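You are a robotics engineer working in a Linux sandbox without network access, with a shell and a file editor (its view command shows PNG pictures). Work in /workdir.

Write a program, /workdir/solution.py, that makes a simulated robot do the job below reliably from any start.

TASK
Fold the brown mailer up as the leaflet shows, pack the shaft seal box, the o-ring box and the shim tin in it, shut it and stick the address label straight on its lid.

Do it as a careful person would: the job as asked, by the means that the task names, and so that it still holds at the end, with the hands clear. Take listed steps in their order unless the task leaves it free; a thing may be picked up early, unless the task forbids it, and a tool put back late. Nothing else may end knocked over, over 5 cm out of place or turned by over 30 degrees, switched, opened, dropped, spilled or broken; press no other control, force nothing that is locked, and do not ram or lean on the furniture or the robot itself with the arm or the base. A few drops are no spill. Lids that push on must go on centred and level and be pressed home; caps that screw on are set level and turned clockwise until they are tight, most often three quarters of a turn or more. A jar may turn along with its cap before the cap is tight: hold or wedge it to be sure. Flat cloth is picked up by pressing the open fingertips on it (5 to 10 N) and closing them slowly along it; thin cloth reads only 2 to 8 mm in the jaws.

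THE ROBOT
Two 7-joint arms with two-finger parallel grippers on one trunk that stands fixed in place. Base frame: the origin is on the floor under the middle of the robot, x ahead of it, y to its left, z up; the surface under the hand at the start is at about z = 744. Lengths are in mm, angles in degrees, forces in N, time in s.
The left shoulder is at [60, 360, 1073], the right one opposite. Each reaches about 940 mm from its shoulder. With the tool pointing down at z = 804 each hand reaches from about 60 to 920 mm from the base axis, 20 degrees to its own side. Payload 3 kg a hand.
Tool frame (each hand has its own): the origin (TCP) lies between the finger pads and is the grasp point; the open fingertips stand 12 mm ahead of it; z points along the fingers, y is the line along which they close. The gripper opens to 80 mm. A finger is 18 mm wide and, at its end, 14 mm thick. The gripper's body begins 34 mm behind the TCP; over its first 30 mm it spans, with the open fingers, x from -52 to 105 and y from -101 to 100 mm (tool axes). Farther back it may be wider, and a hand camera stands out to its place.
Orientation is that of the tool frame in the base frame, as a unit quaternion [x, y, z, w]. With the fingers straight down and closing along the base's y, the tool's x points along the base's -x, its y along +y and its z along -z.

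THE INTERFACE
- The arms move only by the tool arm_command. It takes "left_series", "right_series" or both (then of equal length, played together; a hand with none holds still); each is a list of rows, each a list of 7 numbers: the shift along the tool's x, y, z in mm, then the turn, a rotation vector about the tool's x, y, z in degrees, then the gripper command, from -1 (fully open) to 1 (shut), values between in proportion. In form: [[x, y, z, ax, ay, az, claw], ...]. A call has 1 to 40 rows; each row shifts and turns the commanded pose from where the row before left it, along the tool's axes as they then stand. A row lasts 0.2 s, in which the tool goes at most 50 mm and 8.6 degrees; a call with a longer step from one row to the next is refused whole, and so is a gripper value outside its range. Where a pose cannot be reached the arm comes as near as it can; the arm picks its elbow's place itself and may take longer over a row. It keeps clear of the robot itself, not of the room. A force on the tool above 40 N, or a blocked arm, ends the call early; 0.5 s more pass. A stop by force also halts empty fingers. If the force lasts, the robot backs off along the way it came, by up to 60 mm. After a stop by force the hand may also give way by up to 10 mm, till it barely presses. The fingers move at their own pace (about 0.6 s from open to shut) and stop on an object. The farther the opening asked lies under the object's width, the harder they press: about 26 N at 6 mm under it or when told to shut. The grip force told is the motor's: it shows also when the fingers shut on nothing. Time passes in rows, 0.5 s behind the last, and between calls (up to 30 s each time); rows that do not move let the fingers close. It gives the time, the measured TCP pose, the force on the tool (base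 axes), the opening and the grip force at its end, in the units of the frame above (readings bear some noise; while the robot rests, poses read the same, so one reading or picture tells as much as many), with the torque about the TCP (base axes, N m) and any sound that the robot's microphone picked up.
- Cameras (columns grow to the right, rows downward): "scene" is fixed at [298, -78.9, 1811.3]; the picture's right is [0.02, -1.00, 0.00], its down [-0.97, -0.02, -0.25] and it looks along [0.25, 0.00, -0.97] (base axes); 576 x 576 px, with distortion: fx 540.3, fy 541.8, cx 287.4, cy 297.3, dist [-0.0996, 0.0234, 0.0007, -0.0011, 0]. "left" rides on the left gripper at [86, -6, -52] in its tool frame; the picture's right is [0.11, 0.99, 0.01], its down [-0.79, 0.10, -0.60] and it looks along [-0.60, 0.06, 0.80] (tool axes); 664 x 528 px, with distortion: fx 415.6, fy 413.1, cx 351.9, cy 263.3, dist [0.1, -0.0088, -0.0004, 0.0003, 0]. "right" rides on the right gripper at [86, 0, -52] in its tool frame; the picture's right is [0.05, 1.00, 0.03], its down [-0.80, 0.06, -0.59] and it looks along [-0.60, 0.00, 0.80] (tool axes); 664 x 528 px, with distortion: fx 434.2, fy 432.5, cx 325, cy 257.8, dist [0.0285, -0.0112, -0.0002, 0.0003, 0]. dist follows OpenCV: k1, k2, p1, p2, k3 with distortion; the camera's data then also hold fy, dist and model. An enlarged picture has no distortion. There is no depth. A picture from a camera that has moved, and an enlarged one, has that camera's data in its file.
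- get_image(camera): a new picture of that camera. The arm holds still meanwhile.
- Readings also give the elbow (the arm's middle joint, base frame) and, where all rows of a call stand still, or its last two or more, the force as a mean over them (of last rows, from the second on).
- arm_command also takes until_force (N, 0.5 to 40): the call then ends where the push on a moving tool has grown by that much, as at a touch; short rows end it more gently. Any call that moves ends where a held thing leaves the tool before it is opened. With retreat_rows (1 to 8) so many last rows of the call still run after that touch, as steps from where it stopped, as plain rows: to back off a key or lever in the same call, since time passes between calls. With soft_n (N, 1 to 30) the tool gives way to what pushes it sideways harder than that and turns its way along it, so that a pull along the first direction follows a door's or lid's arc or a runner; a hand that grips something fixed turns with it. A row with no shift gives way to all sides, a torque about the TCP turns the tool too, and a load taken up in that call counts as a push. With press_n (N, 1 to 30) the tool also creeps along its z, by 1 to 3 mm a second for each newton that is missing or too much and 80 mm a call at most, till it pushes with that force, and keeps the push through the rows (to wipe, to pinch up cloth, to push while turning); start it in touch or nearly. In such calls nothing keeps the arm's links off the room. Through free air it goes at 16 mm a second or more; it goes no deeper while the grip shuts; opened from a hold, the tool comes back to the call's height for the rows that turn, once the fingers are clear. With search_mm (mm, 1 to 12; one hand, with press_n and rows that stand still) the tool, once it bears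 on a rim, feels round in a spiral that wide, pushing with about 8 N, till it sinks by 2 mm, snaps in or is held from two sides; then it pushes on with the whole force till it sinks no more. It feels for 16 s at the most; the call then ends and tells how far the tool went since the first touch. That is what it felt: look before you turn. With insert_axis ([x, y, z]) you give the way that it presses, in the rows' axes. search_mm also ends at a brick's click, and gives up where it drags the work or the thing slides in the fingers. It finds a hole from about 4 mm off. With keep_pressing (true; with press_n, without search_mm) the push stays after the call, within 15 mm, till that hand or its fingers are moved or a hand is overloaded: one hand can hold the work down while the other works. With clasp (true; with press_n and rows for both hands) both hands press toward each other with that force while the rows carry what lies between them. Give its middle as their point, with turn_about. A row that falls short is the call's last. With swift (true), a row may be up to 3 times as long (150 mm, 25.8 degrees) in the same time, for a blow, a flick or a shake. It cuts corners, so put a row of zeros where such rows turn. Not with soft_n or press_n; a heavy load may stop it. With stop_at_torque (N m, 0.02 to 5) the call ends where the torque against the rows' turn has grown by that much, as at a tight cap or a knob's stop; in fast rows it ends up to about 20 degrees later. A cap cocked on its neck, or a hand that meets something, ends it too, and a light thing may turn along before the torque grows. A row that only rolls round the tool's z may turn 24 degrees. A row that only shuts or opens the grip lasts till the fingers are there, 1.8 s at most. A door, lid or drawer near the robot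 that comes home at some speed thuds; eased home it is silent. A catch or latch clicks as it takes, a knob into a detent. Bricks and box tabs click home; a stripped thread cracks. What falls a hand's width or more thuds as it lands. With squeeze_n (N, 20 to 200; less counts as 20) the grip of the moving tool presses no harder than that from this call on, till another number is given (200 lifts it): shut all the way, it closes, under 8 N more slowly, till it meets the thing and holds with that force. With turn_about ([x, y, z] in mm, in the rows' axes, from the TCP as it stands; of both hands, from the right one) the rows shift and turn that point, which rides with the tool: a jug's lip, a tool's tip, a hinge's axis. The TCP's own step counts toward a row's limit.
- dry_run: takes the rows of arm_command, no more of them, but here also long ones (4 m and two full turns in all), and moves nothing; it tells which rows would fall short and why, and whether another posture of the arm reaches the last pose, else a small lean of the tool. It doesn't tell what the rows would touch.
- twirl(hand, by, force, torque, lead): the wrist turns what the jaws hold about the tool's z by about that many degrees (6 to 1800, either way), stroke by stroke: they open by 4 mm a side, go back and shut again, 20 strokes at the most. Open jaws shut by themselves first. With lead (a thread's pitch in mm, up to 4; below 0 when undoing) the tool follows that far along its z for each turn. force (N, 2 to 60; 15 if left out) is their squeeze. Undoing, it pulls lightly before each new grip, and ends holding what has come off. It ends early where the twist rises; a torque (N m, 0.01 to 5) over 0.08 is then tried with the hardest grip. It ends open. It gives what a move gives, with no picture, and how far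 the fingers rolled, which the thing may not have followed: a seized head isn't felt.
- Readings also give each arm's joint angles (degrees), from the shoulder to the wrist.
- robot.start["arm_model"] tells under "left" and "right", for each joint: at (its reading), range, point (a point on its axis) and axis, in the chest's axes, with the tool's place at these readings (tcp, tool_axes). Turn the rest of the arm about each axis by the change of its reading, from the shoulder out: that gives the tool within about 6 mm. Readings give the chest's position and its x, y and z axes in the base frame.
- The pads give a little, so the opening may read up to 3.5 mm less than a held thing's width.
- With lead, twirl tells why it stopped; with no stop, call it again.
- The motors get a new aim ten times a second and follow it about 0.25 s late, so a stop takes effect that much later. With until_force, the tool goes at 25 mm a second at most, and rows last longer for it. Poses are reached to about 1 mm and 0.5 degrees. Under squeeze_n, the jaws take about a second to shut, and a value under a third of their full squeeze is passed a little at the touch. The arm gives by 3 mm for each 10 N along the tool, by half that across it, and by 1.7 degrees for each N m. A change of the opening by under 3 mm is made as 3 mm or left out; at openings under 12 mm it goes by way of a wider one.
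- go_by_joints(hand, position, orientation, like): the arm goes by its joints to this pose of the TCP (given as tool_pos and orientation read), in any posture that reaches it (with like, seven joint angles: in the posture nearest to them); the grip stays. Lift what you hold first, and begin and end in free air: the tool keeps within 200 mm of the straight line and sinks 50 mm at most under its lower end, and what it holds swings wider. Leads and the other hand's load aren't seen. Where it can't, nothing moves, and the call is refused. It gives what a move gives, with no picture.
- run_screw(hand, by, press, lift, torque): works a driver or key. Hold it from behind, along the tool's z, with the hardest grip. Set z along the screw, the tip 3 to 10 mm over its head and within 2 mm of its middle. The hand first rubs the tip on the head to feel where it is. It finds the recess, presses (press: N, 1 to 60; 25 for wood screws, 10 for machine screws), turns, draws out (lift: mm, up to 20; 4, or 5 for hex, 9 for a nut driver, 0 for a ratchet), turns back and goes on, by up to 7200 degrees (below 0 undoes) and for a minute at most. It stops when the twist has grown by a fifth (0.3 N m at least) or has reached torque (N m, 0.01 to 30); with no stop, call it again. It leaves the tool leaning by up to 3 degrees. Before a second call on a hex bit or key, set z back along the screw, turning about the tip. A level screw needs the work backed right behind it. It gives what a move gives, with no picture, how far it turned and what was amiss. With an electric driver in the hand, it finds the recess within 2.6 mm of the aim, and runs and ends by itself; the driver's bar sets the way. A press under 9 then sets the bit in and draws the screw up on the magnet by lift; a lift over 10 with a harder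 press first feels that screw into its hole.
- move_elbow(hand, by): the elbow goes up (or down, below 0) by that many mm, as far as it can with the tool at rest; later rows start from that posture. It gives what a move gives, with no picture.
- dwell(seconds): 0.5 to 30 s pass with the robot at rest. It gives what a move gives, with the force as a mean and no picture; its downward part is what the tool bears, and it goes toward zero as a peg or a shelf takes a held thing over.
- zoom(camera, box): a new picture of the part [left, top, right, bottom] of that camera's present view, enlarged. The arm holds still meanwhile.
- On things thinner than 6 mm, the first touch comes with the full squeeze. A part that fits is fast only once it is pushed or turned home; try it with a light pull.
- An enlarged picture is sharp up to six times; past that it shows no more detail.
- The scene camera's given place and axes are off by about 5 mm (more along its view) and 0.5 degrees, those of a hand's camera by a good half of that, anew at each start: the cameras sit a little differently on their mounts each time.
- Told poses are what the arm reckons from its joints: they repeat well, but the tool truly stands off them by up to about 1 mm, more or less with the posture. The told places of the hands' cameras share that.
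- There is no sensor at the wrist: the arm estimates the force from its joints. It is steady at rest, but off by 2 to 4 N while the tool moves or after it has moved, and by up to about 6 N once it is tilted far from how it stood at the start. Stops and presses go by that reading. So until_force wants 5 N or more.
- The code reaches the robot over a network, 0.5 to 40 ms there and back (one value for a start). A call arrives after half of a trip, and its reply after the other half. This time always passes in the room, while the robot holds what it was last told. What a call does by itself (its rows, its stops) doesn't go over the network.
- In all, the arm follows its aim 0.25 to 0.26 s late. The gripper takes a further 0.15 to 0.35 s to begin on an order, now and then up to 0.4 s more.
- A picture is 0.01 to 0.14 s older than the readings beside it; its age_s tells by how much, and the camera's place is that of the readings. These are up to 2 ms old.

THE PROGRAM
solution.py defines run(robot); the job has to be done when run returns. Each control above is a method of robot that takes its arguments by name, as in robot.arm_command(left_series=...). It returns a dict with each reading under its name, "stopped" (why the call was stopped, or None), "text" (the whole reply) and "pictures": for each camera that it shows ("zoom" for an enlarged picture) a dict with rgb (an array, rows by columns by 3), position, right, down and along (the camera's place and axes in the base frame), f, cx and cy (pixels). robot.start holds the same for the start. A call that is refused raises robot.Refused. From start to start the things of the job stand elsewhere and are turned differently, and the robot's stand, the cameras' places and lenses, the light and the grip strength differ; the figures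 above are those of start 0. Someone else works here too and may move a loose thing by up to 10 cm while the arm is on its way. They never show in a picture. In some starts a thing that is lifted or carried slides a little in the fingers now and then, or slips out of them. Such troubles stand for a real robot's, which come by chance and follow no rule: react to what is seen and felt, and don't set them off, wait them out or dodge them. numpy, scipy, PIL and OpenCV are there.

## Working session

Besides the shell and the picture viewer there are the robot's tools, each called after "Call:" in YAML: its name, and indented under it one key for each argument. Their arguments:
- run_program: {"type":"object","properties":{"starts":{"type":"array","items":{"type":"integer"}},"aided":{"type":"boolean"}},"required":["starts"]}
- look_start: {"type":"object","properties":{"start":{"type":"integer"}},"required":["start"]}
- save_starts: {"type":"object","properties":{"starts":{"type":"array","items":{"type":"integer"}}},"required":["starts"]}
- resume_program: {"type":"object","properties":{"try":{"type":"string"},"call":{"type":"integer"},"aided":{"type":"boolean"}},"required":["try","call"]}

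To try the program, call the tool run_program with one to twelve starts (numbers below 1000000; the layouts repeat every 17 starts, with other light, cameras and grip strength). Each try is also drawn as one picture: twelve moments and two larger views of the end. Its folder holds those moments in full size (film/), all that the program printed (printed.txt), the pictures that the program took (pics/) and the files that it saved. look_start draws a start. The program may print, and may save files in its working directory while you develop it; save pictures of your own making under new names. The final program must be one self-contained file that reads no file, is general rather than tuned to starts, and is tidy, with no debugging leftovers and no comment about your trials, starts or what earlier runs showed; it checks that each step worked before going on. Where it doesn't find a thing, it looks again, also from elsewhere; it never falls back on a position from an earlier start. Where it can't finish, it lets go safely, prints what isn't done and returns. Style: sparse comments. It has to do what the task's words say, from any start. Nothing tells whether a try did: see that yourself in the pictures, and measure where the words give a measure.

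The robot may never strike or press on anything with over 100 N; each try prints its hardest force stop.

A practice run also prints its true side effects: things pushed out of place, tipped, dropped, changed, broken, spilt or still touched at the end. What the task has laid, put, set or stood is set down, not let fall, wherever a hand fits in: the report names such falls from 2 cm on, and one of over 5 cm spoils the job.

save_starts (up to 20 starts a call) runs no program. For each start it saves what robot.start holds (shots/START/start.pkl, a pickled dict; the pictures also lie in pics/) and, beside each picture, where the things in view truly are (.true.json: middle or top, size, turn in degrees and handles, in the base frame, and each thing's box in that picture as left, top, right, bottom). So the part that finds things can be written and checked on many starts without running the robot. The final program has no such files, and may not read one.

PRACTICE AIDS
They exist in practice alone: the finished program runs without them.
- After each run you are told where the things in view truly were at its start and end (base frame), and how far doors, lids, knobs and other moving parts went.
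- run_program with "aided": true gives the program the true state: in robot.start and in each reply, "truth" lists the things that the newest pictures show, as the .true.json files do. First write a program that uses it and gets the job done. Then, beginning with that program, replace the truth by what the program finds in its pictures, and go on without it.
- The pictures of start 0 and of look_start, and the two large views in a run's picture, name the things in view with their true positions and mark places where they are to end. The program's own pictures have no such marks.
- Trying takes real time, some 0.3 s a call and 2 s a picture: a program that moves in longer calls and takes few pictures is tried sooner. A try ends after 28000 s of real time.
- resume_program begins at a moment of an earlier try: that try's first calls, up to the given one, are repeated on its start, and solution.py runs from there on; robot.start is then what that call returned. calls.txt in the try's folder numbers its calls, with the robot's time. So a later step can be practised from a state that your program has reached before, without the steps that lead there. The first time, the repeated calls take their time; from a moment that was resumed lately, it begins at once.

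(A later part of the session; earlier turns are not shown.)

```bash
cd /workdir && wc -l src/* dev/*.py && cat src/a_geom.py src/b_arms.py
```

```text
   200 src/a_geom.py
   239 src/b_arms.py
   224 src/c_vision.py
   309 src/d_scripts.py
   429 src/e_bench.py
   277 src/f_job.py
    10 dev/build.py
    29 dev/dbg.py
    24 dev/e1.py
    22 dev/e10.py
    19 dev/e11.py
    22 dev/e12.py
    27 dev/e13.py
    25 dev/e14_label.py
    25 dev/e15_label.py
    25 dev/e2.py
    27 dev/e3.py
    29 dev/e4.py
    49 dev/e5.py
    40 dev/e6.py
    32 dev/e7.py
    21 dev/e8.py
    23 dev/e9.py
    11 dev/ed.py
    91 dev/f1.py
    88 dev/f2.py
    83 dev/f3.py
    18 dev/fake.py
   130 dev/hook.py
    64 dev/kin.py
    99 dev/lib0.py
    55 dev/lib1.py
   142 dev/model.py
    16 dev/mont.py
    36 dev/rect.py
    13 dev/vis0.py
    28 dev/vt.py
  3001 total
"""Folds a roll-end mailer from its flat blank, packs three parts in it, shuts it and labels it.

Lengths are in mm and angles in degrees; poses are 4 x 4 matrices. The mailer's frame lies in the
middle of its floor panel, with x to its right, y toward the lid's hinge and z up.
"""
import re

import cv2
import numpy as np
from scipy.spatial.transform import Rotation

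HANDS = ("left", "right")
OTHER = {"left": "right", "right": "left"}
OUTWARD = {"left": 1, "right": -1}
X, Y, Z = np.eye(3)


class Trouble(Exception):
    """A step went wrong; it may be tried again."""


class OutOfReach(Trouble):
    """An arm fell short of a pose."""


class Stuck(Exception):
    """The job cannot go on."""


# ---------------------------------------------------------------- geometry

def unit(v):
    v = np.asarray(v, float)
    return v / np.linalg.norm(v, axis=-1, keepdims=True)


def cs(angle):
    return np.cos(np.radians(angle)), np.sin(np.radians(angle))


def wrap(angle, period=360):
    return (angle + period / 2) % period - period / 2


def rot(axis, angle):
    x, y, z = unit(axis)
    c, s = cs(angle)
    K = np.array([[0, -z, y], [z, 0, -x], [-y, x, 0]])
    return np.eye(3) + s * K + (1 - c) * K @ K


def pose(p=(0, 0, 0), R=np.eye(3)):
    T = np.eye(4)
    T[:3, :3], T[:3, 3] = R, p
    return T


def level(x, y, z, yaw):
    return pose((x, y, z), rot(Z, yaw))


def yaw_of(T):
    return np.degrees(np.arctan2(T[1, 0], T[0, 0]))


def hinge(point, axis, angle):
    R = rot(axis, angle)
    return pose(point - R @ point, R)


def inv(T):
    return pose(-T[:3, :3].T @ T[:3, 3], T[:3, :3].T)


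def apply(T, points):
    return np.asarray(points, float) @ T[:3, :3].T + T[:3, 3]


def shift(T, x=0, y=0, z=0):
    return pose((x, y, z)) @ T


def up(T, by):
    return shift(T, z=by)


def back(T, by):
    return T @ pose(-by * Z)


def step(A, B):
    D = inv(A) @ B
    return D[:3, 3], Rotation.from_matrix(D[:3, :3]).as_rotvec(degrees=True)


def nudge(six):
    return pose(six[:3], Rotation.from_rotvec(six[3:], degrees=True).as_matrix())


def arc(f, a, b, pitch=8):
    return [f(v) for v in np.linspace(a, b, 1 + max(1, int(np.ceil(abs(b - a) / pitch))))[1:]]


def aimed(z, x):
    z = unit(z)
    x = unit(x - z * np.dot(x, z))
    return np.column_stack([x, np.cross(z, x), z])


def hand(point, camera=(0, -1), lean=(0, 0), at=(0, 0, 12)):
    """The pose that puts the tool's point `at` on `point`, fingers down, the wrist leaning toward `lean`."""
    R = aimed(-Z, np.array([*camera, 0.0]))
    if np.any(lean):
        R = rot((-lean[1], lean[0], 0), np.hypot(*lean)) @ R
    return pose(point - R @ at, R)


class Slab:
    """A convex outline in the xy plane, extruded from z = low to high."""

    def __init__(self, outline, low, high, pitch=6):
        P = np.array(outline, float)
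        P = P[cv2.convexHull(P.astype(np.float32), returnPoints=False).ravel()]
        foot, top = (np.c_[P, np.full(len(P), z)] for z in (low, high))
        sides = unit(np.cross(np.roll(top, -1, 0) - top, Z))
        self.corners = np.vstack([foot, top])
        self.normals = np.vstack([sides, Z, -Z])
        self.offsets = (self.corners @ self.normals.T).max(0)
        samples = []
        for i, side in enumerate(sides):
            j = (i + 1) % len(P)
            for a, b, face in ((top[i], top[j], Z), (foot[i], foot[j], -Z), (foot[i], top[i], sides[i - 1])):
                n = int(np.linalg.norm(b - a) / pitch + 0.3)
                samples += [(a + (b - a) * (k + 0.5) / n, side, face) for k in range(n)]
        self.edge, self.side, self.face = np.array(samples).transpose(1, 0, 2)

    def distance(self, points):
        return (points @ self.normals.T - self.offsets).max(-1)

    def hides(self, eye, points):
        """Which of the points lie behind the slab, as seen from the eye."""
        rate = (points - eye) @ self.normals.T + 1e-9
        t = (self.offsets - self.normals @ eye) / rate
        enter = np.where(rate < 0, t, 0).max(-1).clip(0)
        return enter < np.where(rate > 0, t, 1).min(-1).clip(max=1)


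def block(length, width, low, high, pitch=3):
    return Slab([(a * length / 2, b * width / 2) for a in (-1, 1) for b in (-1, 1)], low, high, pitch)


def disc(diameter, low, high):
    return Slab(np.transpose(cs(np.arange(0, 360, 10))) * diameter / 2, low, high, 3)


# ---------------------------------------------------------------- the mailer

def mailer_panels():
    """name: (parent, a point of the crease, the way from the crease into the panel, slab)"""
    def both(*half):
        return [(s * x, y) for x, y in half for s in (1, -1)]

    panels = {
        "floor": (None, (0, 0), (0, 1), both((93, -59), (93, 59))),
        "front": ("floor", (0, -59), (0, -1), both((90, -121.5), (90, -59))),
        "back": ("floor", (0, 59), (0, 1), both((90, 59), (90, 122))),
        "lid": ("back", (0, 122), (0, 1), both((82.3, 122), (82.3, 236.4))),
        "tuck": ("lid", (0, 236.4), (0, 1),
                 both((77, 236.4), (77, 271), (75.3, 279), (70.6, 286.2), (63.4, 291), (55, 292.6))),
    }
    ear = [(89.7, 62), (140, 62), (143.7, 66), (143.7, 104), (119, 117.5), (89.7, 119.5)]
    wing = [(82.3, 124.5), (90, 125.6), (100, 130), (109, 136.5), (118, 146), (126, 156.5), (135.3, 172),
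            (135.3, 210.5), (82.3, 229.7)]
    for s in (1, -1):
        for name, parent, outline in (
                ("front ear", "front", [(x, -y) for x, y in ear]),
                ("back ear", "back", ear),
                ("wing", "lid", wing),
                ("side", "floor", [(93, -60.3), (156.2, -60.3), (156.2, 60.3), (93, 60.3)]),
                ("rim", ("side", s), [(156.2, -56.4), (162.8, -56), (162.8, 56), (156.2, 56.4)]),
                ("liner", ("rim", s), [(162.8, -56), (222.8, -53), (222.8, 53), (162.8, 56)])):
            panels[name, s] = (parent, (s * outline[0][0], 0), (s, 0), [(s * x, y) for x, y in outline])
    return {name: (parent, np.r_[point, 0.0], np.cross(np.r_[way, 0], Z), Slab(outline, -1.5, 1.5))
            for name, (parent, point, way, outline) in panels.items()}


PANELS = mailer_panels()


def panel_frames(M, folds):
    frames = {None: M}
    for name, (parent, point, axis, _) in PANELS.items():
        angle = folds.get(name)
        frames[name] = frames[parent] @ hinge(point, axis, angle) if angle else frames[parent]
    return frames


def mailer_body(M, folds):
    frames = panel_frames(M, folds)
    return [(panel[3], frames[name]) for name, panel in PANELS.items()]


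# ---------------------------------------------------------------- the arms

HAND_BALLS = np.array([(0, y, -56, 22) for y in np.linspace(-81, 81, 7)]
                      + [(0, y, -76, 29) for y in np.linspace(-72, 72, 5)]
                      + [(97, -5, -62, 22), (97, 5, -62, 22), (60, 0, -84, 14), (-38, 0, -64, 21), (0, 0, -135, 48)])
FINGER_BALLS = np.array([(0, s * y, z, r) for s in (1, -1) for y, z, r in ((8, 3, 9), (10, -10, 11), (12, -25, 13))])


def hand_balls(tools, gap):
    balls = np.vstack([FINGER_BALLS + np.sign(FINGER_BALLS) * [0, gap / 2, 0, 0], HAND_BALLS])
    centres = balls[:, :3] @ tools[:, :3, :3].transpose(0, 2, 1) + tools[:, None, :3, 3]
    return np.dstack([centres, np.tile(balls[:, 3], (len(tools), 1))])


def clearance(balls, body):
    """For each set of balls (x, y, z, radius), its distance from a list of placed slabs."""
    least = np.full(len(balls), 999.0)
    for slab, T in body:
        least = np.minimum(least, (slab.distance(apply(inv(T), balls[..., :3])) - balls[..., 3]).min(1))
    return least


def apart(a, b):
    squares = ((a[..., :3] ** 2).sum(-1)[:, :, None] + (b[..., :3] ** 2).sum(-1)[:, None]
               - 2 * a[..., :3] @ b[..., :3].transpose(0, 2, 1))
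    return (np.sqrt(squares.clip(0)) - a[:, :, None, 3] - b[:, None, :, 3]).min((1, 2))


class Chain:
    """One arm's kinematics, for many postures at once."""

    EASY = np.array([0, 15, 25, 130, -20, 40, 0.0])
    PULL = np.array([0.5, 0.2, 0.5, 0.1, 0.6, 0.1, 0.05])

    def __init__(self, start, name):
        model = start["arm_model"][name]
        chest = pose(start["chest position"], Rotation.from_matrix(np.transpose(start["chest axes"])).as_matrix())
        self.zero = np.array(model["at"])
        self.low, self.high = np.transpose(model["range"])
        self.points, self.axes = apply(chest, model["point"]), unit(model["axis"]) @ chest[:3, :3].T
        self.tool = chest @ pose(model["tcp"], Rotation.from_matrix(np.transpose(model["tool_axes"])).as_matrix())

    def forward(self, q):
        turns = Rotation.from_rotvec(((q - self.zero)[..., None] * self.axes).reshape(-1, 3), degrees=True)
        turns = turns.as_matrix().reshape(-1, 7, 3, 3)
        T, points, axes = np.tile(np.eye(4), (len(q), 1, 1)), [], []
        for j in range(7):
            points.append(T[:, :3, :3] @ self.points[j] + T[:, :3, 3])
            axes.append(T[:, :3, :3] @ self.axes[j])
            T[:, :3, :3] = T[:, :3, :3] @ turns[:, j]
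            T[:, :3, 3] = points[j] - T[:, :3, :3] @ self.points[j]
        return T @ self.tool, np.stack(points, 1), np.stack(axes, 1)

    def solve(self, goals, q=None, rounds=45):
        """Joint angles for the poses, and by how much they miss. Many rounds also ease the posture."""
        goals = np.asarray(goals)
        q = np.tile(self.EASY if q is None else q, (len(goals), 1))
        for left in range(rounds, 0, -1):
            T, points, axes = self.forward(q)
            twist = Rotation.from_matrix(goals[:, :3, :3] @ T[:, :3, :3].transpose(0, 2, 1)).as_rotvec()
            error = np.c_[(goals[:, :3, 3] - T[:, :3, 3]) / 300, twist][..., None]
            Jt = np.dstack([np.cross(axes, T[:, None, :3, 3] - points) / 300, axes])
            J = Jt.transpose(0, 2, 1)
            ease = self.PULL * (self.EASY - q) + 4 * (q.clip(self.low + 15, self.high - 15) - q)
            ease = np.radians(ease)[..., None] * 0.2 * (left > 6)
            change = np.degrees(ease + Jt @ np.linalg.solve(J @ Jt + 1e-3 * np.eye(6), error - J @ ease))[..., 0]
            q = (q + change * 20 / np.abs(change).max(1, keepdims=True).clip(20)).clip(self.low, self.high)
        return q, 300 * np.linalg.norm(error, axis=(1, 2))

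    def follow(self, q, path):
        angles, misses = [], []
        for T in path:
            (q,), (miss,) = self.solve([T], q, 3)
            angles.append(q)
            misses.append(miss)
        return np.array(angles), np.array(misses)

    def slack(self, q):
        return np.minimum(q - self.low, self.high - q).min(-1)

    def balls(self, q, gap, tools=None):
        T, P, A = self.forward(q)
        T = T if tools is None else np.asarray(tools)
        z = T[:, :3, 2]
        forearm = A[:, 4] * np.sign((A[:, 4] * (P[:, 4] - P[:, 3])).sum(1, keepdims=True))
        links = ((P[:, 0] - 200 * Z, P[:, 0], 70, 3), (P[:, 1], P[:, 2], 66, 5), (P[:, 3], P[:, 3], 68, 1),
                 (P[:, 4] - 384 * forearm, P[:, 4], 60, 8), (P[:, 4] - 30 * A[:, 5], P[:, 4] + 30 * A[:, 5], 60, 2),
                 (T[:, :3, 3] - 242 * z, T[:, :3, 3] - 162 * z, 50, 3))
        arm = [np.dstack([np.linspace(a, b, n, axis=1), np.full((len(q), n), r)]) for a, b, r, n in links]
        return np.concatenate([hand_balls(T, gap)] + arm, 1)


class Arms:
    """Moves the hands along poses, clear of each other and of the hard things in `fixtures`."""

    def __init__(self, robot):
        self.robot, self.reading = robot, robot.start
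        self.chain = {h: Chain(robot.start, h) for h in HANDS}
        self.aim = {h: self.at(h) for h in HANDS}
        self.gap = {h: min(self.width(h), 80) for h in HANDS}
        self.fixtures = {"stand": (block(330, 1000, -60, 0, 50), pose(self.chain["left"].points[0] * Z - 333 * Z))}
        self.table = 760
        self.heard = ""

    def at(self, h):
        return pose(self.reading[h + "_tool_pos"], Rotation.from_quat(self.reading[h + "_orientation"]).as_matrix())

    def joints(self, h):
        return np.array(self.reading[h + "_joint angles"], float)

    def width(self, h):
        return self.reading[h + "_grip_width"]

    def balls(self, h):
        return self.chain[h].balls(self.joints(h)[None], self.width(h), [self.at(h)])

    def sweep(self, paths):
        """Each arm's balls along the paths, and the room left at each step."""
        balls = {h: self.balls(h) for h in HANDS}
        for h, path in paths.items():
            balls[h] = self.chain[h].balls(self.chain[h].follow(self.joints(h), path)[0], self.gap[h], path)
        room = apart(*balls.values())
        for h in paths:
            room = np.minimum(room, clearance(balls[h], self.fixtures.values()))
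        return balls, room

    def split(self, ways, mm, deg):
        """Cuts ways of equal length into rows, the hands keeping time."""
        paths = {h: [self.aim[h]] for h in ways}
        count = len(next(iter(ways.values())))
        for i, (far, wide) in enumerate(zip(np.broadcast_to(mm, count), np.broadcast_to(deg, count))):
            steps = {h: np.concatenate(step(paths[h][-1], ways[h][i])) for h in ways}
            n = int(1 + max(max(np.linalg.norm(d[:3]) / far, np.linalg.norm(d[3:]) / wide) for d in steps.values()))
            for h, path in paths.items():
                path += [path[-1] @ nudge(steps[h] * (k + 1) / n) for k in range(n)]
        return {h: path[1:] for h, path in paths.items()}

    def move(self, ways, mm=45, deg=8, gap=None, rest=0, **options):
        if gap is not None:
            self.gap.update({h: float(np.clip(gap, 0, 80)) for h in ways})
        paths = self.split(ways, mm, deg)
        balls, room = self.sweep({h: [self.aim[h]] + path for h, path in paths.items()})
        if room.min() < min(-12, room[0] - 4):
            raise Trouble("an arm has no room to move")
        low = np.min([(balls[h][..., 2] - balls[h][..., 3]).min(1) for h in paths], 0) - self.table
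        tight = (np.minimum(room[1:], room[:-1]) < 35) | (low[1:] < 12)
        paths = self.split(paths, np.where(tight, 16, 49), np.where(tight, 4.1, 8.5))
        paths = {h: path + path[-1:] * rest for h, path in paths.items()}
        intended, stops = dict(self.aim), 0
        while any(paths.values()):
            done = self.play({h: path[:40] for h, path in paths.items()}, options)
            intended.update({h: path[done - 1] for h, path in paths.items() if h in ways})
            paths = {h: path[done:] for h, path in paths.items()}
            if self.reading["stopped"]:
                stops += 1
                if stops > 3 or "arm" in self.reading["stopped"]:
                    raise Trouble("an arm is blocked")
                # A stop slackens both hands: creep back to where they were, then go on.
                count = 1 + len(next(iter(paths.values())))
                pace = np.where(np.arange(count) < 3, 2.5, 49)
                paths = self.split({h: [T] + paths[h] if h in ways else [T] * count for h, T in intended.items()},
                                   pace, pace.clip(0, 8.5))

    def play(self, paths, options):
        """Sends one call and tells how many of its rows are done."""
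        def off(h, T):
            return np.abs(np.concatenate(step(self.at(h), T))).max()

        series = {}
        for h, path in paths.items():
            series[h + "_series"] = [np.r_[np.concatenate(step(A, B)), 1 - self.gap[h] / 40].tolist()
                                     for A, B in zip([self.aim[h]] + path, path)]
        self.note(self.robot.arm_command(**series, **options))
        if self.reading["stopped"]:
            row = re.search(r"row (\d+)", self.reading["stopped"])
            return min(max(1, int(row[1]) - 1), len(path)) if row else len(path)
        short = [h for h in paths if h + " hand out of reach" in self.reading["text"]]
        self.aim.update({h: self.at(h) if h in short else path[-1] for h, path in paths.items()})
        if any(off(h, paths[h][-1]) > 8 for h in short):
            raise OutOfReach("a pose was out of reach")
        return len(path)

    def note(self, reading):
        self.reading = reading
        self.heard += reading.get("heard") or ""
        if reading["stopped"]:
            self.aim = {h: self.at(h) for h in HANDS}

    def go(self, h, way=None, **how):
        way = self.aim[h] if way is None else way
        self.move({h: np.reshape(way, (-1, 4, 4))}, **how)

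    def choose(self, h, ways, gap, body):
        """The first way that is in reach and clear of the body, else the least bad."""
        faults = []
        for way in ways:
            path = [self.aim[h]] + self.split({h: way}, 25, 8)[h]
            q, miss = self.chain[h].follow(self.joints(h), path)
            balls = self.chain[h].balls(q, gap, path)
            room = np.minimum(apart(balls, self.balls(OTHER[h])), clearance(balls, [*self.fixtures.values(), *body]))
            count = 4 * np.arange(len(room))
            wanted = np.minimum(25, np.minimum(room[0] + count, room[-1] + count[::-1]) - 5)
            faults.append(max((wanted - room).max(), miss.max() - 5))
            if faults[-1] <= 0:
                break
        return ways[int(np.argmin(faults))]

    def relax(self, h, body):
        """Brings the arm into an easy posture without moving the hand; tells whether it did."""
        T, now = self.aim[h], self.joints(h)
        (easy,), (miss,) = self.chain[h].solve([T])
        if miss > 2 or np.abs(easy - now).max() < 18:
            return False
        balls = self.chain[h].balls(np.linspace(now, easy, 15), self.gap[h])
        room = np.minimum(apart(balls, self.balls(OTHER[h])), clearance(balls, [*self.fixtures.values(), *body]))
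        if room.min() < 20 or (balls[..., 2] - balls[..., 3]).min() < self.table + 25:
            return False
        try:
            self.note(self.robot.go_by_joints(hand=h, position=T[:3, 3].tolist(), like=easy.tolist(),
                                              orientation=Rotation.from_matrix(T[:3, :3]).as_quat().tolist()))
        except self.robot.Refused:
            return False
        if self.reading["stopped"]:
            raise Trouble("an arm was stopped")
        return np.abs(self.joints(h) - now).max() > 10

    def strain(self, tools, gaps):
        """How awkward each set of hand poses is (0 is easy, 20 is hardly possible), and the arms' balls."""
        cost, balls = 0, {}
        for h, poses in tools.items():
            q, miss = self.chain[h].solve(poses, rounds=30)
            balls[h] = self.chain[h].balls(q, gaps[h], poses)
            cost += ((16 - self.chain[h].slack(q)).clip(0) / 4) ** 2 + 10 * (miss - 1).clip(0, 10)
            cost += ((30 - clearance(balls[h], self.fixtures.values())).clip(0) / 6) ** 2
        if len(balls) > 1:
            cost += ((20 - apart(*balls.values())).clip(0) / 6) ** 2
        return cost, np.concatenate(list(balls.values()), 1)
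```

```bash
cd /workdir && cat src/d_scripts.py
```

```text
# ---------------------------------------------------------------- manoeuvres
# A script lists the moves of two hands in the mailer's frame, with the worker on the right and the
# holder on the left. For the other side it is mirrored.

WORKER, HOLDER = range(2)
LOOK = (None, None, {})


def work(way=None, **how):
    return WORKER, way, how


def hold(way=None, **how):
    return HOLDER, way, how


def wall_axes(end, angle):
    """Of the front (-1) or back (1) wall: its foot, the way up it, and its inner normal."""
    c, s = cs(angle)
    return 59.0 * end * Y, np.array([0, end * c, s]), np.array([0, -end * s, c])


def lid_frame(lid, wall=88):
    return pose(59 * Y, rot(X, wall)) @ pose(63 * Y, rot(X, lid))


def tuck_frame(lid, tuck, wall=88):
    return lid_frame(lid, wall) @ pose(114.4 * Y, rot(X, tuck))


def front_grip(angle, x=-60, lean=20):
    foot, rise, _ = wall_axes(-1, angle)
    return pose(foot + x * X + 49 * rise, aimed(-rise, np.sign(x) * X) @ rot(Y, -lean))


SIDE_GRIP = hand((-89.7, -33, 40), lean=(0, -20))


def press_down(T):
    return [hold([up(T, 60), up(T, 8)]), hold(up(T, -6), mm=3)]


def front_script(over):
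    """Scoops the front wall up where it overhangs the table, pinches it and creases it."""
    def scoop(y, z, lean=26):
        return hand((55, y, z), (1, 0), (0, -lean), (0, 40, 12))

    def lift(angle):
        c, s = np.multiply(cs(angle), np.interp(angle, [20, 45], [56, 49]))
        return scoop(-59 - c, s, np.interp(angle, [40, 80], [26, 10]))

    def pinch(angle, gap=0):
        return front_grip(angle, 55, np.interp(angle, [68, 90], [10, 0])) @ pose(-max(0, gap / 2 - 1.5) * Y)

    press = hand((-15, 80, 1.5), (-1, 0), (-18, -0.5), (9, 54, 12))
    rest = 0.6 * over
    return [hold(up(press, 90), gap=80, far=True), work(scoop(-140, 80), gap=80, far=True), LOOK,
            *press_down(press),
            work([scoop(-138, 60), scoop(-138, -10), scoop(-121, -10)], mm=15),
            work([scoop(-116, -9), lift(20)], mm=5), work(arc(lift, 20, 72)),
            *[work(pinch(68, gap), gap=gap) for gap in (80, 60, 40, 20)], work(pinch(68), gap=0, rest=4),
            hold([up(press, 110), hand((-230, 0, 150), (-1, 0))]),
            work(arc(pinch, 68, over), rest=32), work(arc(pinch, over, rest)), work(gap=44, rest=4),
            work(back(pinch(rest), 70), mm=15)]


def tipped(grip, foot, height):
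    """The grip turned about the line x = foot until the mailer's right end is that high."""
    return hinge(foot * X, Y, -np.degrees(height / (226 - foot))) @ grip


def back_lift_script(front):
    """Tips the blank up by its front wall, gets a finger under the lid and lifts it."""
    def lift(angle, clear=0):
        c, s = cs(np.interp(angle, [30, 80], [58, 35]))
        R = aimed((-s, 0, -c), -Y) @ rot(Z, -np.interp(angle, [0, 20, 90, 100], [0, 25, 90, 100]))
        point = 59 * Y + rot(X, angle) @ [np.interp(angle, [20, 70], [68, 56]) + clear, 196, -1.5]
        return pose(point - R @ [0, -40, -2], R)

    press, grip = hand((-75, -5, 1.5)), front_grip(front)
    return [work(up(lift(13, 50), 110), gap=80, far=True), work(shift(lift(13, 50), y=25)),
            hold(tipped(grip, -226, 130), deg=4), work([lift(13, 35), lift(13)], mm=20), hold(up(grip, 1), deg=3),
            hold(gap=50, rest=4), hold(back(grip, 60), mm=15, free=True),
            hold([up(hand((-80, -40, 0), (-1, -1)), 130), up(press, 120)], gap=30),
            hold(up(press, 25)), hold(up(press, -5), mm=4),
            work(arc(lift, 13, 104, 6), rest=10),
            work(arc(lift, 104, 40, 6) + [lift(40, 40), up(lift(40, 50), 70)]), hold(up(press, 110))]


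def back_over_script(angle, over):
    """Lays the back wall over the floor and presses its crease."""
    def point(angle, reach, off=0):
        return 59 * Y + rot(X, angle) @ [45, reach, -off]

    def push(angle, reach=218):
        return hand(point(angle, reach), (1, 0), (10, np.interp(angle, [90, 148], [0, 32])), (0, -40, 12))

    def root(angle, reach=56, off=1.5, lean=25):
        return hand(point(angle, reach, off), (1, 0), (5, lean), (0, 14, 12))

    def ease(angle):
        return root(angle, 215, lean=np.interp(angle, [80, 125], [10, 32]))

    press, low = hand((-190, 0, 1.5), (-1, 0)), angle - 8
    return [hold(up(press, 100), gap=80, far=True), work(up(push(low + 2, 245), 70), gap=80, far=True), LOOK,
            *press_down(press), work([push(low + 2, 245), push(low - 1, 232), push(low)]),
            work(arc(push, low, 148, 5)), work(root(143, 140, lean=32), mm=15), work(gap=0),
            work([root(133, 64, 3, 30), root(133)], mm=15), work(arc(root, 133, over, 2), rest=40),
            work(arc(root, over, 133, 5) + [root(133, 64, 3, 30), root(130, 140, lean=32), ease(125)], mm=15),
            work(arc(ease, 125, 80) + [up(ease(80), 50)]), hold(up(press, 100))]


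def lid_back_script(lid):
    def push(angle):
        return hand(apply(lid_frame(angle), (55, 145, 1.5)), lean=(5, 0), at=(-9, 0, 12))

    return [work(up(push(lid + 13), 55), gap=20, far=True), work(push(lid + 13)),
            work(arc(push, lid + 13, -35), rest=8), work(arc(push, -35, 5) + [hand((200, -20, 210))])]


def ear_script(end, wall):
    foot, rise, inward = wall_axes(end, wall)

    def push(angle, off=0):
        c, s = cs(angle)
        if end < 0:
            R = hand((0, 0, 0), lean=(5, -np.interp(angle, [0, 90], [90 - wall, 0])))[:3, :3]
        else:
            camera = np.array(cs(-np.interp(angle, [0, 75, 150], [0, 90, 100])))
            lean = np.interp(angle, [0, 50, 100, 150], [25, 20, 24, 28]) * camera
            R = hand((0, 0, 0), camera, lean + [np.interp(angle, [0, 40, 90, 150], [0, 8, 10, 13]), 0])[:3, :3]
        behind = s * X - c * inward
        clear = 1.5 + off + np.abs(behind @ R) @ [9, 7, 0]
        return pose(foot + 89.7 * X + 40 * (c * X + s * inward) + (33 - 3 * end) * rise + clear * behind - R @ [0, 47, 12], R)

    return [work(shift(push(0, 32), 30, 0, 100), gap=80, far=True), work([shift(push(0, 32), 20), push(0, 28)]),
            work(arc(push, 0, 153, 10), mm=12, rest=12),
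            work(arc(push, 150, 75, 12) + [shift(push(75), 20), shift(push(75), 50, 0, 80)])]


def side_script(front, foot):
    """Tips the mailer about x = foot, gets a finger under the side flap and raises it."""
    def scoop(x, z, lean=25):
        return hand((x, -10, z), lean=(lean, -np.interp(z, [10, 80], [0, 12])), at=(0, -40, 12))

    def lift(angle):
        c, s = np.multiply(cs(angle), np.interp(angle, [8, 45, 90], [121, 114, 110]))
        return scoop(93 + c, s, np.interp(angle, [20, 90], [25, 15]))

    grip = front_grip(front)
    return [work(scoop(245, 110), gap=80, far=True), hold(tipped(grip, foot, 38)),
            work([scoop(245, 10), scoop(216, 10)], mm=25), hold(up(grip, -4), mm=6, rest=1),
            work(arc(lift, 5, 100), rest=16), work(arc(lift, 100, 40) + [up(lift(40), 70)])]


def roll_script(side):
    """Stands the side up and rolls its liner in over the ears."""
    def touch(point, normal, lean):
        R = hand((0, 0, 0), lean=(lean, -16))[:3, :3]
        return pose(point + normal * (1.5 + 7 * abs(normal @ R[:, 1])) - R @ [0, 37, 12], R)

    def stand(angle):
        c, s = cs(angle)
        return touch(np.array([93 + 112 * c, -10, 112 * s]), np.array([s, 0, -c]), 10)

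    def roll(angle):
        (c, s), (ch, sh) = cs(angle), cs(angle / 2)
        reach = np.interp(angle, [0, 90, 180], [42, 44, 40])
        return touch(np.array([93 - 6.6 * sh - reach * s, -10, 63.2 + 6.6 * ch + reach * c]), np.array([c, 0, s]),
                     np.interp(angle, [30, 130], [10, 0]))

    low = side - 8
    return [work(shift(stand(low), 15, 0, 70), gap=60, far=True), hold(up(front_grip(90), -4)),
            work([shift(stand(low), 15)] + arc(stand, low, 90), rest=1), work(arc(roll, 0, 150, 10), rest=1),
            work([astride(60, x=68), astride(60, x=78)], mm=5, deg=5),
            work(astride(44, x=78), gap=44), work(astride(28, x=78), gap=28)]


def astride(gap, z=23.5, x=84.9):
    return hand((x + gap / 2, -20, z), lean=(0, -4))


LOCK_SCRIPT = [work(astride(10), gap=0, rest=4), work(astride(10, 15), mm=4, rest=2),
               work(astride(14, 15), gap=15, rest=4)]
UNLOCK_SCRIPT = [work(astride(12, 28)), work(gap=40), work(astride(12, 120))]


def tuck_script(lid, tuck, over):
    """Pinches the tuck flap and creases it while the lid swings back."""
    def pinch(angle):
        bend = np.interp(angle, [-115, -70, max(lid, -69)], [over, 92, tuck])
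        T = tuck_frame(angle, bend, np.interp(angle, [lid - 20, lid], [86, 88]))
        return pose(apply(T, (45, 44, 0)), aimed(-T[:3, 1], X))

    start = max(lid, -69)
    return [work(back(pinch(start), 50), gap=44, far=True), work(pinch(start), mm=20), work(gap=0, rest=3),
            work(arc(pinch, start, -115), rest=35), work(arc(pinch, -115, -65)), work(gap=50, rest=3),
            work(back(pinch(-65), 60), mm=20)]


def wing_script(lid, over):
    def push(angle):
        c, s = cs(angle)
        R = hand((0, 0, 0), lean=(np.interp(angle, [70, 160], [40, 15]), -14))[:3, :3]
        flank = np.interp(angle, [50, 80], [1, 0])
        reach = 41 + 12 * flank
        T = lid_frame(lid + np.interp(angle, [0, 20, 90, 160], [0, 5, 0, -8]))
        point = apply(T, (82.3 + reach * c + 1.5 * s, 62, reach * s - 1.5 * c))
        return pose(point + R @ (14 * flank * unit((0, -12, 42)) - [0, 14, 12]), R)

    return [work(shift(push(0), 40, 0, 110), gap=0, far=True), work(shift(push(0), 18)), work(push(0), mm=8),
            work(arc(push, 0, over, 10), rest=34),
            work(arc(push, over, 80, 12) + [shift(push(80), 25), shift(push(80), 60, 0, 60)])]


def on_lid(lid, along, lean, gap=80, x=25, wall=91, off=0):
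    return hand(apply(lid_frame(lid, wall), (x, along, -1.5 - off)), (1, 0), (0, lean), (0, -gap / 2, 12))


def shut_script(lid):
    """Swings the lid over with a finger on it and a finger on the tuck flap, which so clears the front wall."""
    def push(angle):
        return on_lid(angle, 106, np.interp(angle, [-70, -25, 10], [30, 10, -10]), x=40, wall=88,
                      off=np.interp(angle, [-70, 0], [4, 0]))

    def span(angle, tuck):
        across = apply(tuck_frame(angle, tuck, 91), (0, 31, -1.5)) - apply(lid_frame(angle, 91), (0, 80, -1.5))
        return np.degrees(np.arctan2(across[2], -across[1])), np.linalg.norm(across)

    def swing(start, end, tuck):
        return work(arc(lambda angle: on_lid(angle, 80, *span(angle, tuck)), start, end, 3),
                    gap=span(0, tuck)[1], mm=6, rest=1)

    lean, gap = np.add(span(68, 115), (10, 15))

    def press(angle):
        return on_lid(angle, 80, np.interp(angle, [68, 74, 90], [lean, 0, 3]), gap)

    low = min(lid, 0) - 2
    return [work(shift(push(low), 0, 20, 110), gap=80, far=True), work(shift(push(low), 0, 20, -2)),
            work(push(low), mm=8), work(arc(push, low, 6, 5), rest=2),
            work([on_lid(0, 100, 10), on_lid(0, 80, span(0, 78)[0])]),
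            *[swing(0, 0, tuck) for tuck in (78, 95, 112, 130)],
            hold(SIDE_GRIP), hold(gap=30, rest=2),
            hold([back(SIDE_GRIP, 45), hand((-220, -90, 130), lean=(0, -10))], free=True),
            swing(0, 50, 130), swing(50, 50, 115), swing(50, 68, 115), work(press(68), gap=gap, mm=4, rest=1),
            work(arc(press, 68, 93, 2), rest=30), work(up(press(93), 40), mm=8), work(up(press(93), 110))]


def label_hand(x, y, z, swivel=0):
    """Fingers leaning over from the front, the jaws closing across the label's faces."""
    T = hand((x, y, z), (1, 0), (0, -52))
    return T @ hinge(12 * Z, Y, -swivel)


def label_script(swivel):
    """Lands the label's far end on the lid, pins it there, lets go and presses it down along its length."""
    def lay(free):
        return label_hand(20, -33 + 0.29 * free, 64.5 + 0.71 * free, swivel)

    pin = hand((16, 24, 63.5), (-1, 1), (-30, 25), (9, 0, 12))
    loose = lay(21) @ pose(-5 * Y)
    script = [hold(back(pin, 150), gap=0, far=True), work(up(lay(71), 60), gap=0, far=True), LOOK,
              work([up(lay(71), 60), up(lay(71), 6)], mm=20), work([lay(68), lay(21)], mm=4, rest=1),
              hold([back(pin, 150), up(pin, 12)], mm=25), hold(up(pin, -4), mm=4, rest=2),
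              work(loose, gap=12, rest=4), work(shift(loose, 0, -30), mm=3),
              work([shift(loose, 0, -60), hand((200, -90, 170), (1, 0), (20, -20))])]
    for y in (10, -5, -20, -34):
        dab = hand((20, y, 63.5), (-1, 1), (-10, 10), (9, 0, 12))
        script += [hold([up(pin, 10), up(dab, 10)], mm=15), hold(up(dab, -4), mm=4, rest=2)]
        pin = dab
    return script + [hold(up(pin, 70))]


def mirrored(way, side):
    return np.diag([side, 1, 1, 1.0]) @ np.reshape(way, (-1, 4, 4)) @ np.diag([1, side, 1, 1.0])


def key_moments(script, side):
    """A few distinct moments of a script, each with the hands' poses and openings."""
    names = HANDS[::-side]
    poses, gaps, moments = {}, dict.fromkeys(HANDS, 0), []

    def alike(a, b):
        return a.keys() == b.keys() and all(
            np.linalg.norm(np.concatenate(step(a[h], b[h])) * [1, 1, 1, 3, 3, 3]) < 60 for h in a)

    for role, way, how in script:
        if role is not None:
            gaps[names[role]] = how.get("gap", gaps[names[role]])
        if way is not None:
            way = mirrored(way, side)
            for poses[names[role]] in [way[-1], *way]:
                if not any(alike(poses, other) for other, _ in moments):
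                    moments.append((dict(poses), dict(gaps)))
    return moments


def cage_tip(corner, camera, play):
    """A shut fingertip on the table in an inner corner of the flat blank."""
    x, y = corner
    normals, offsets = ([(x, 0), (0.34 * x, 0.94)], (77, 243.9)) if y == 2 else ([(x, 0), (0, y)], (143.7, 60.3))
    bulk = np.abs(normals @ hand(Z, camera)[:2, :2]) @ (9, 14)
    return hand(np.r_[np.linalg.solve(normals, bulk + offsets + play), -1.5], camera)


CAGES = [pair[::order] for x in (1, -1) for pair in (((x, -1), (-x, 1)), ((x, -1), (-x, 2))) for order in (1, -1)]
```

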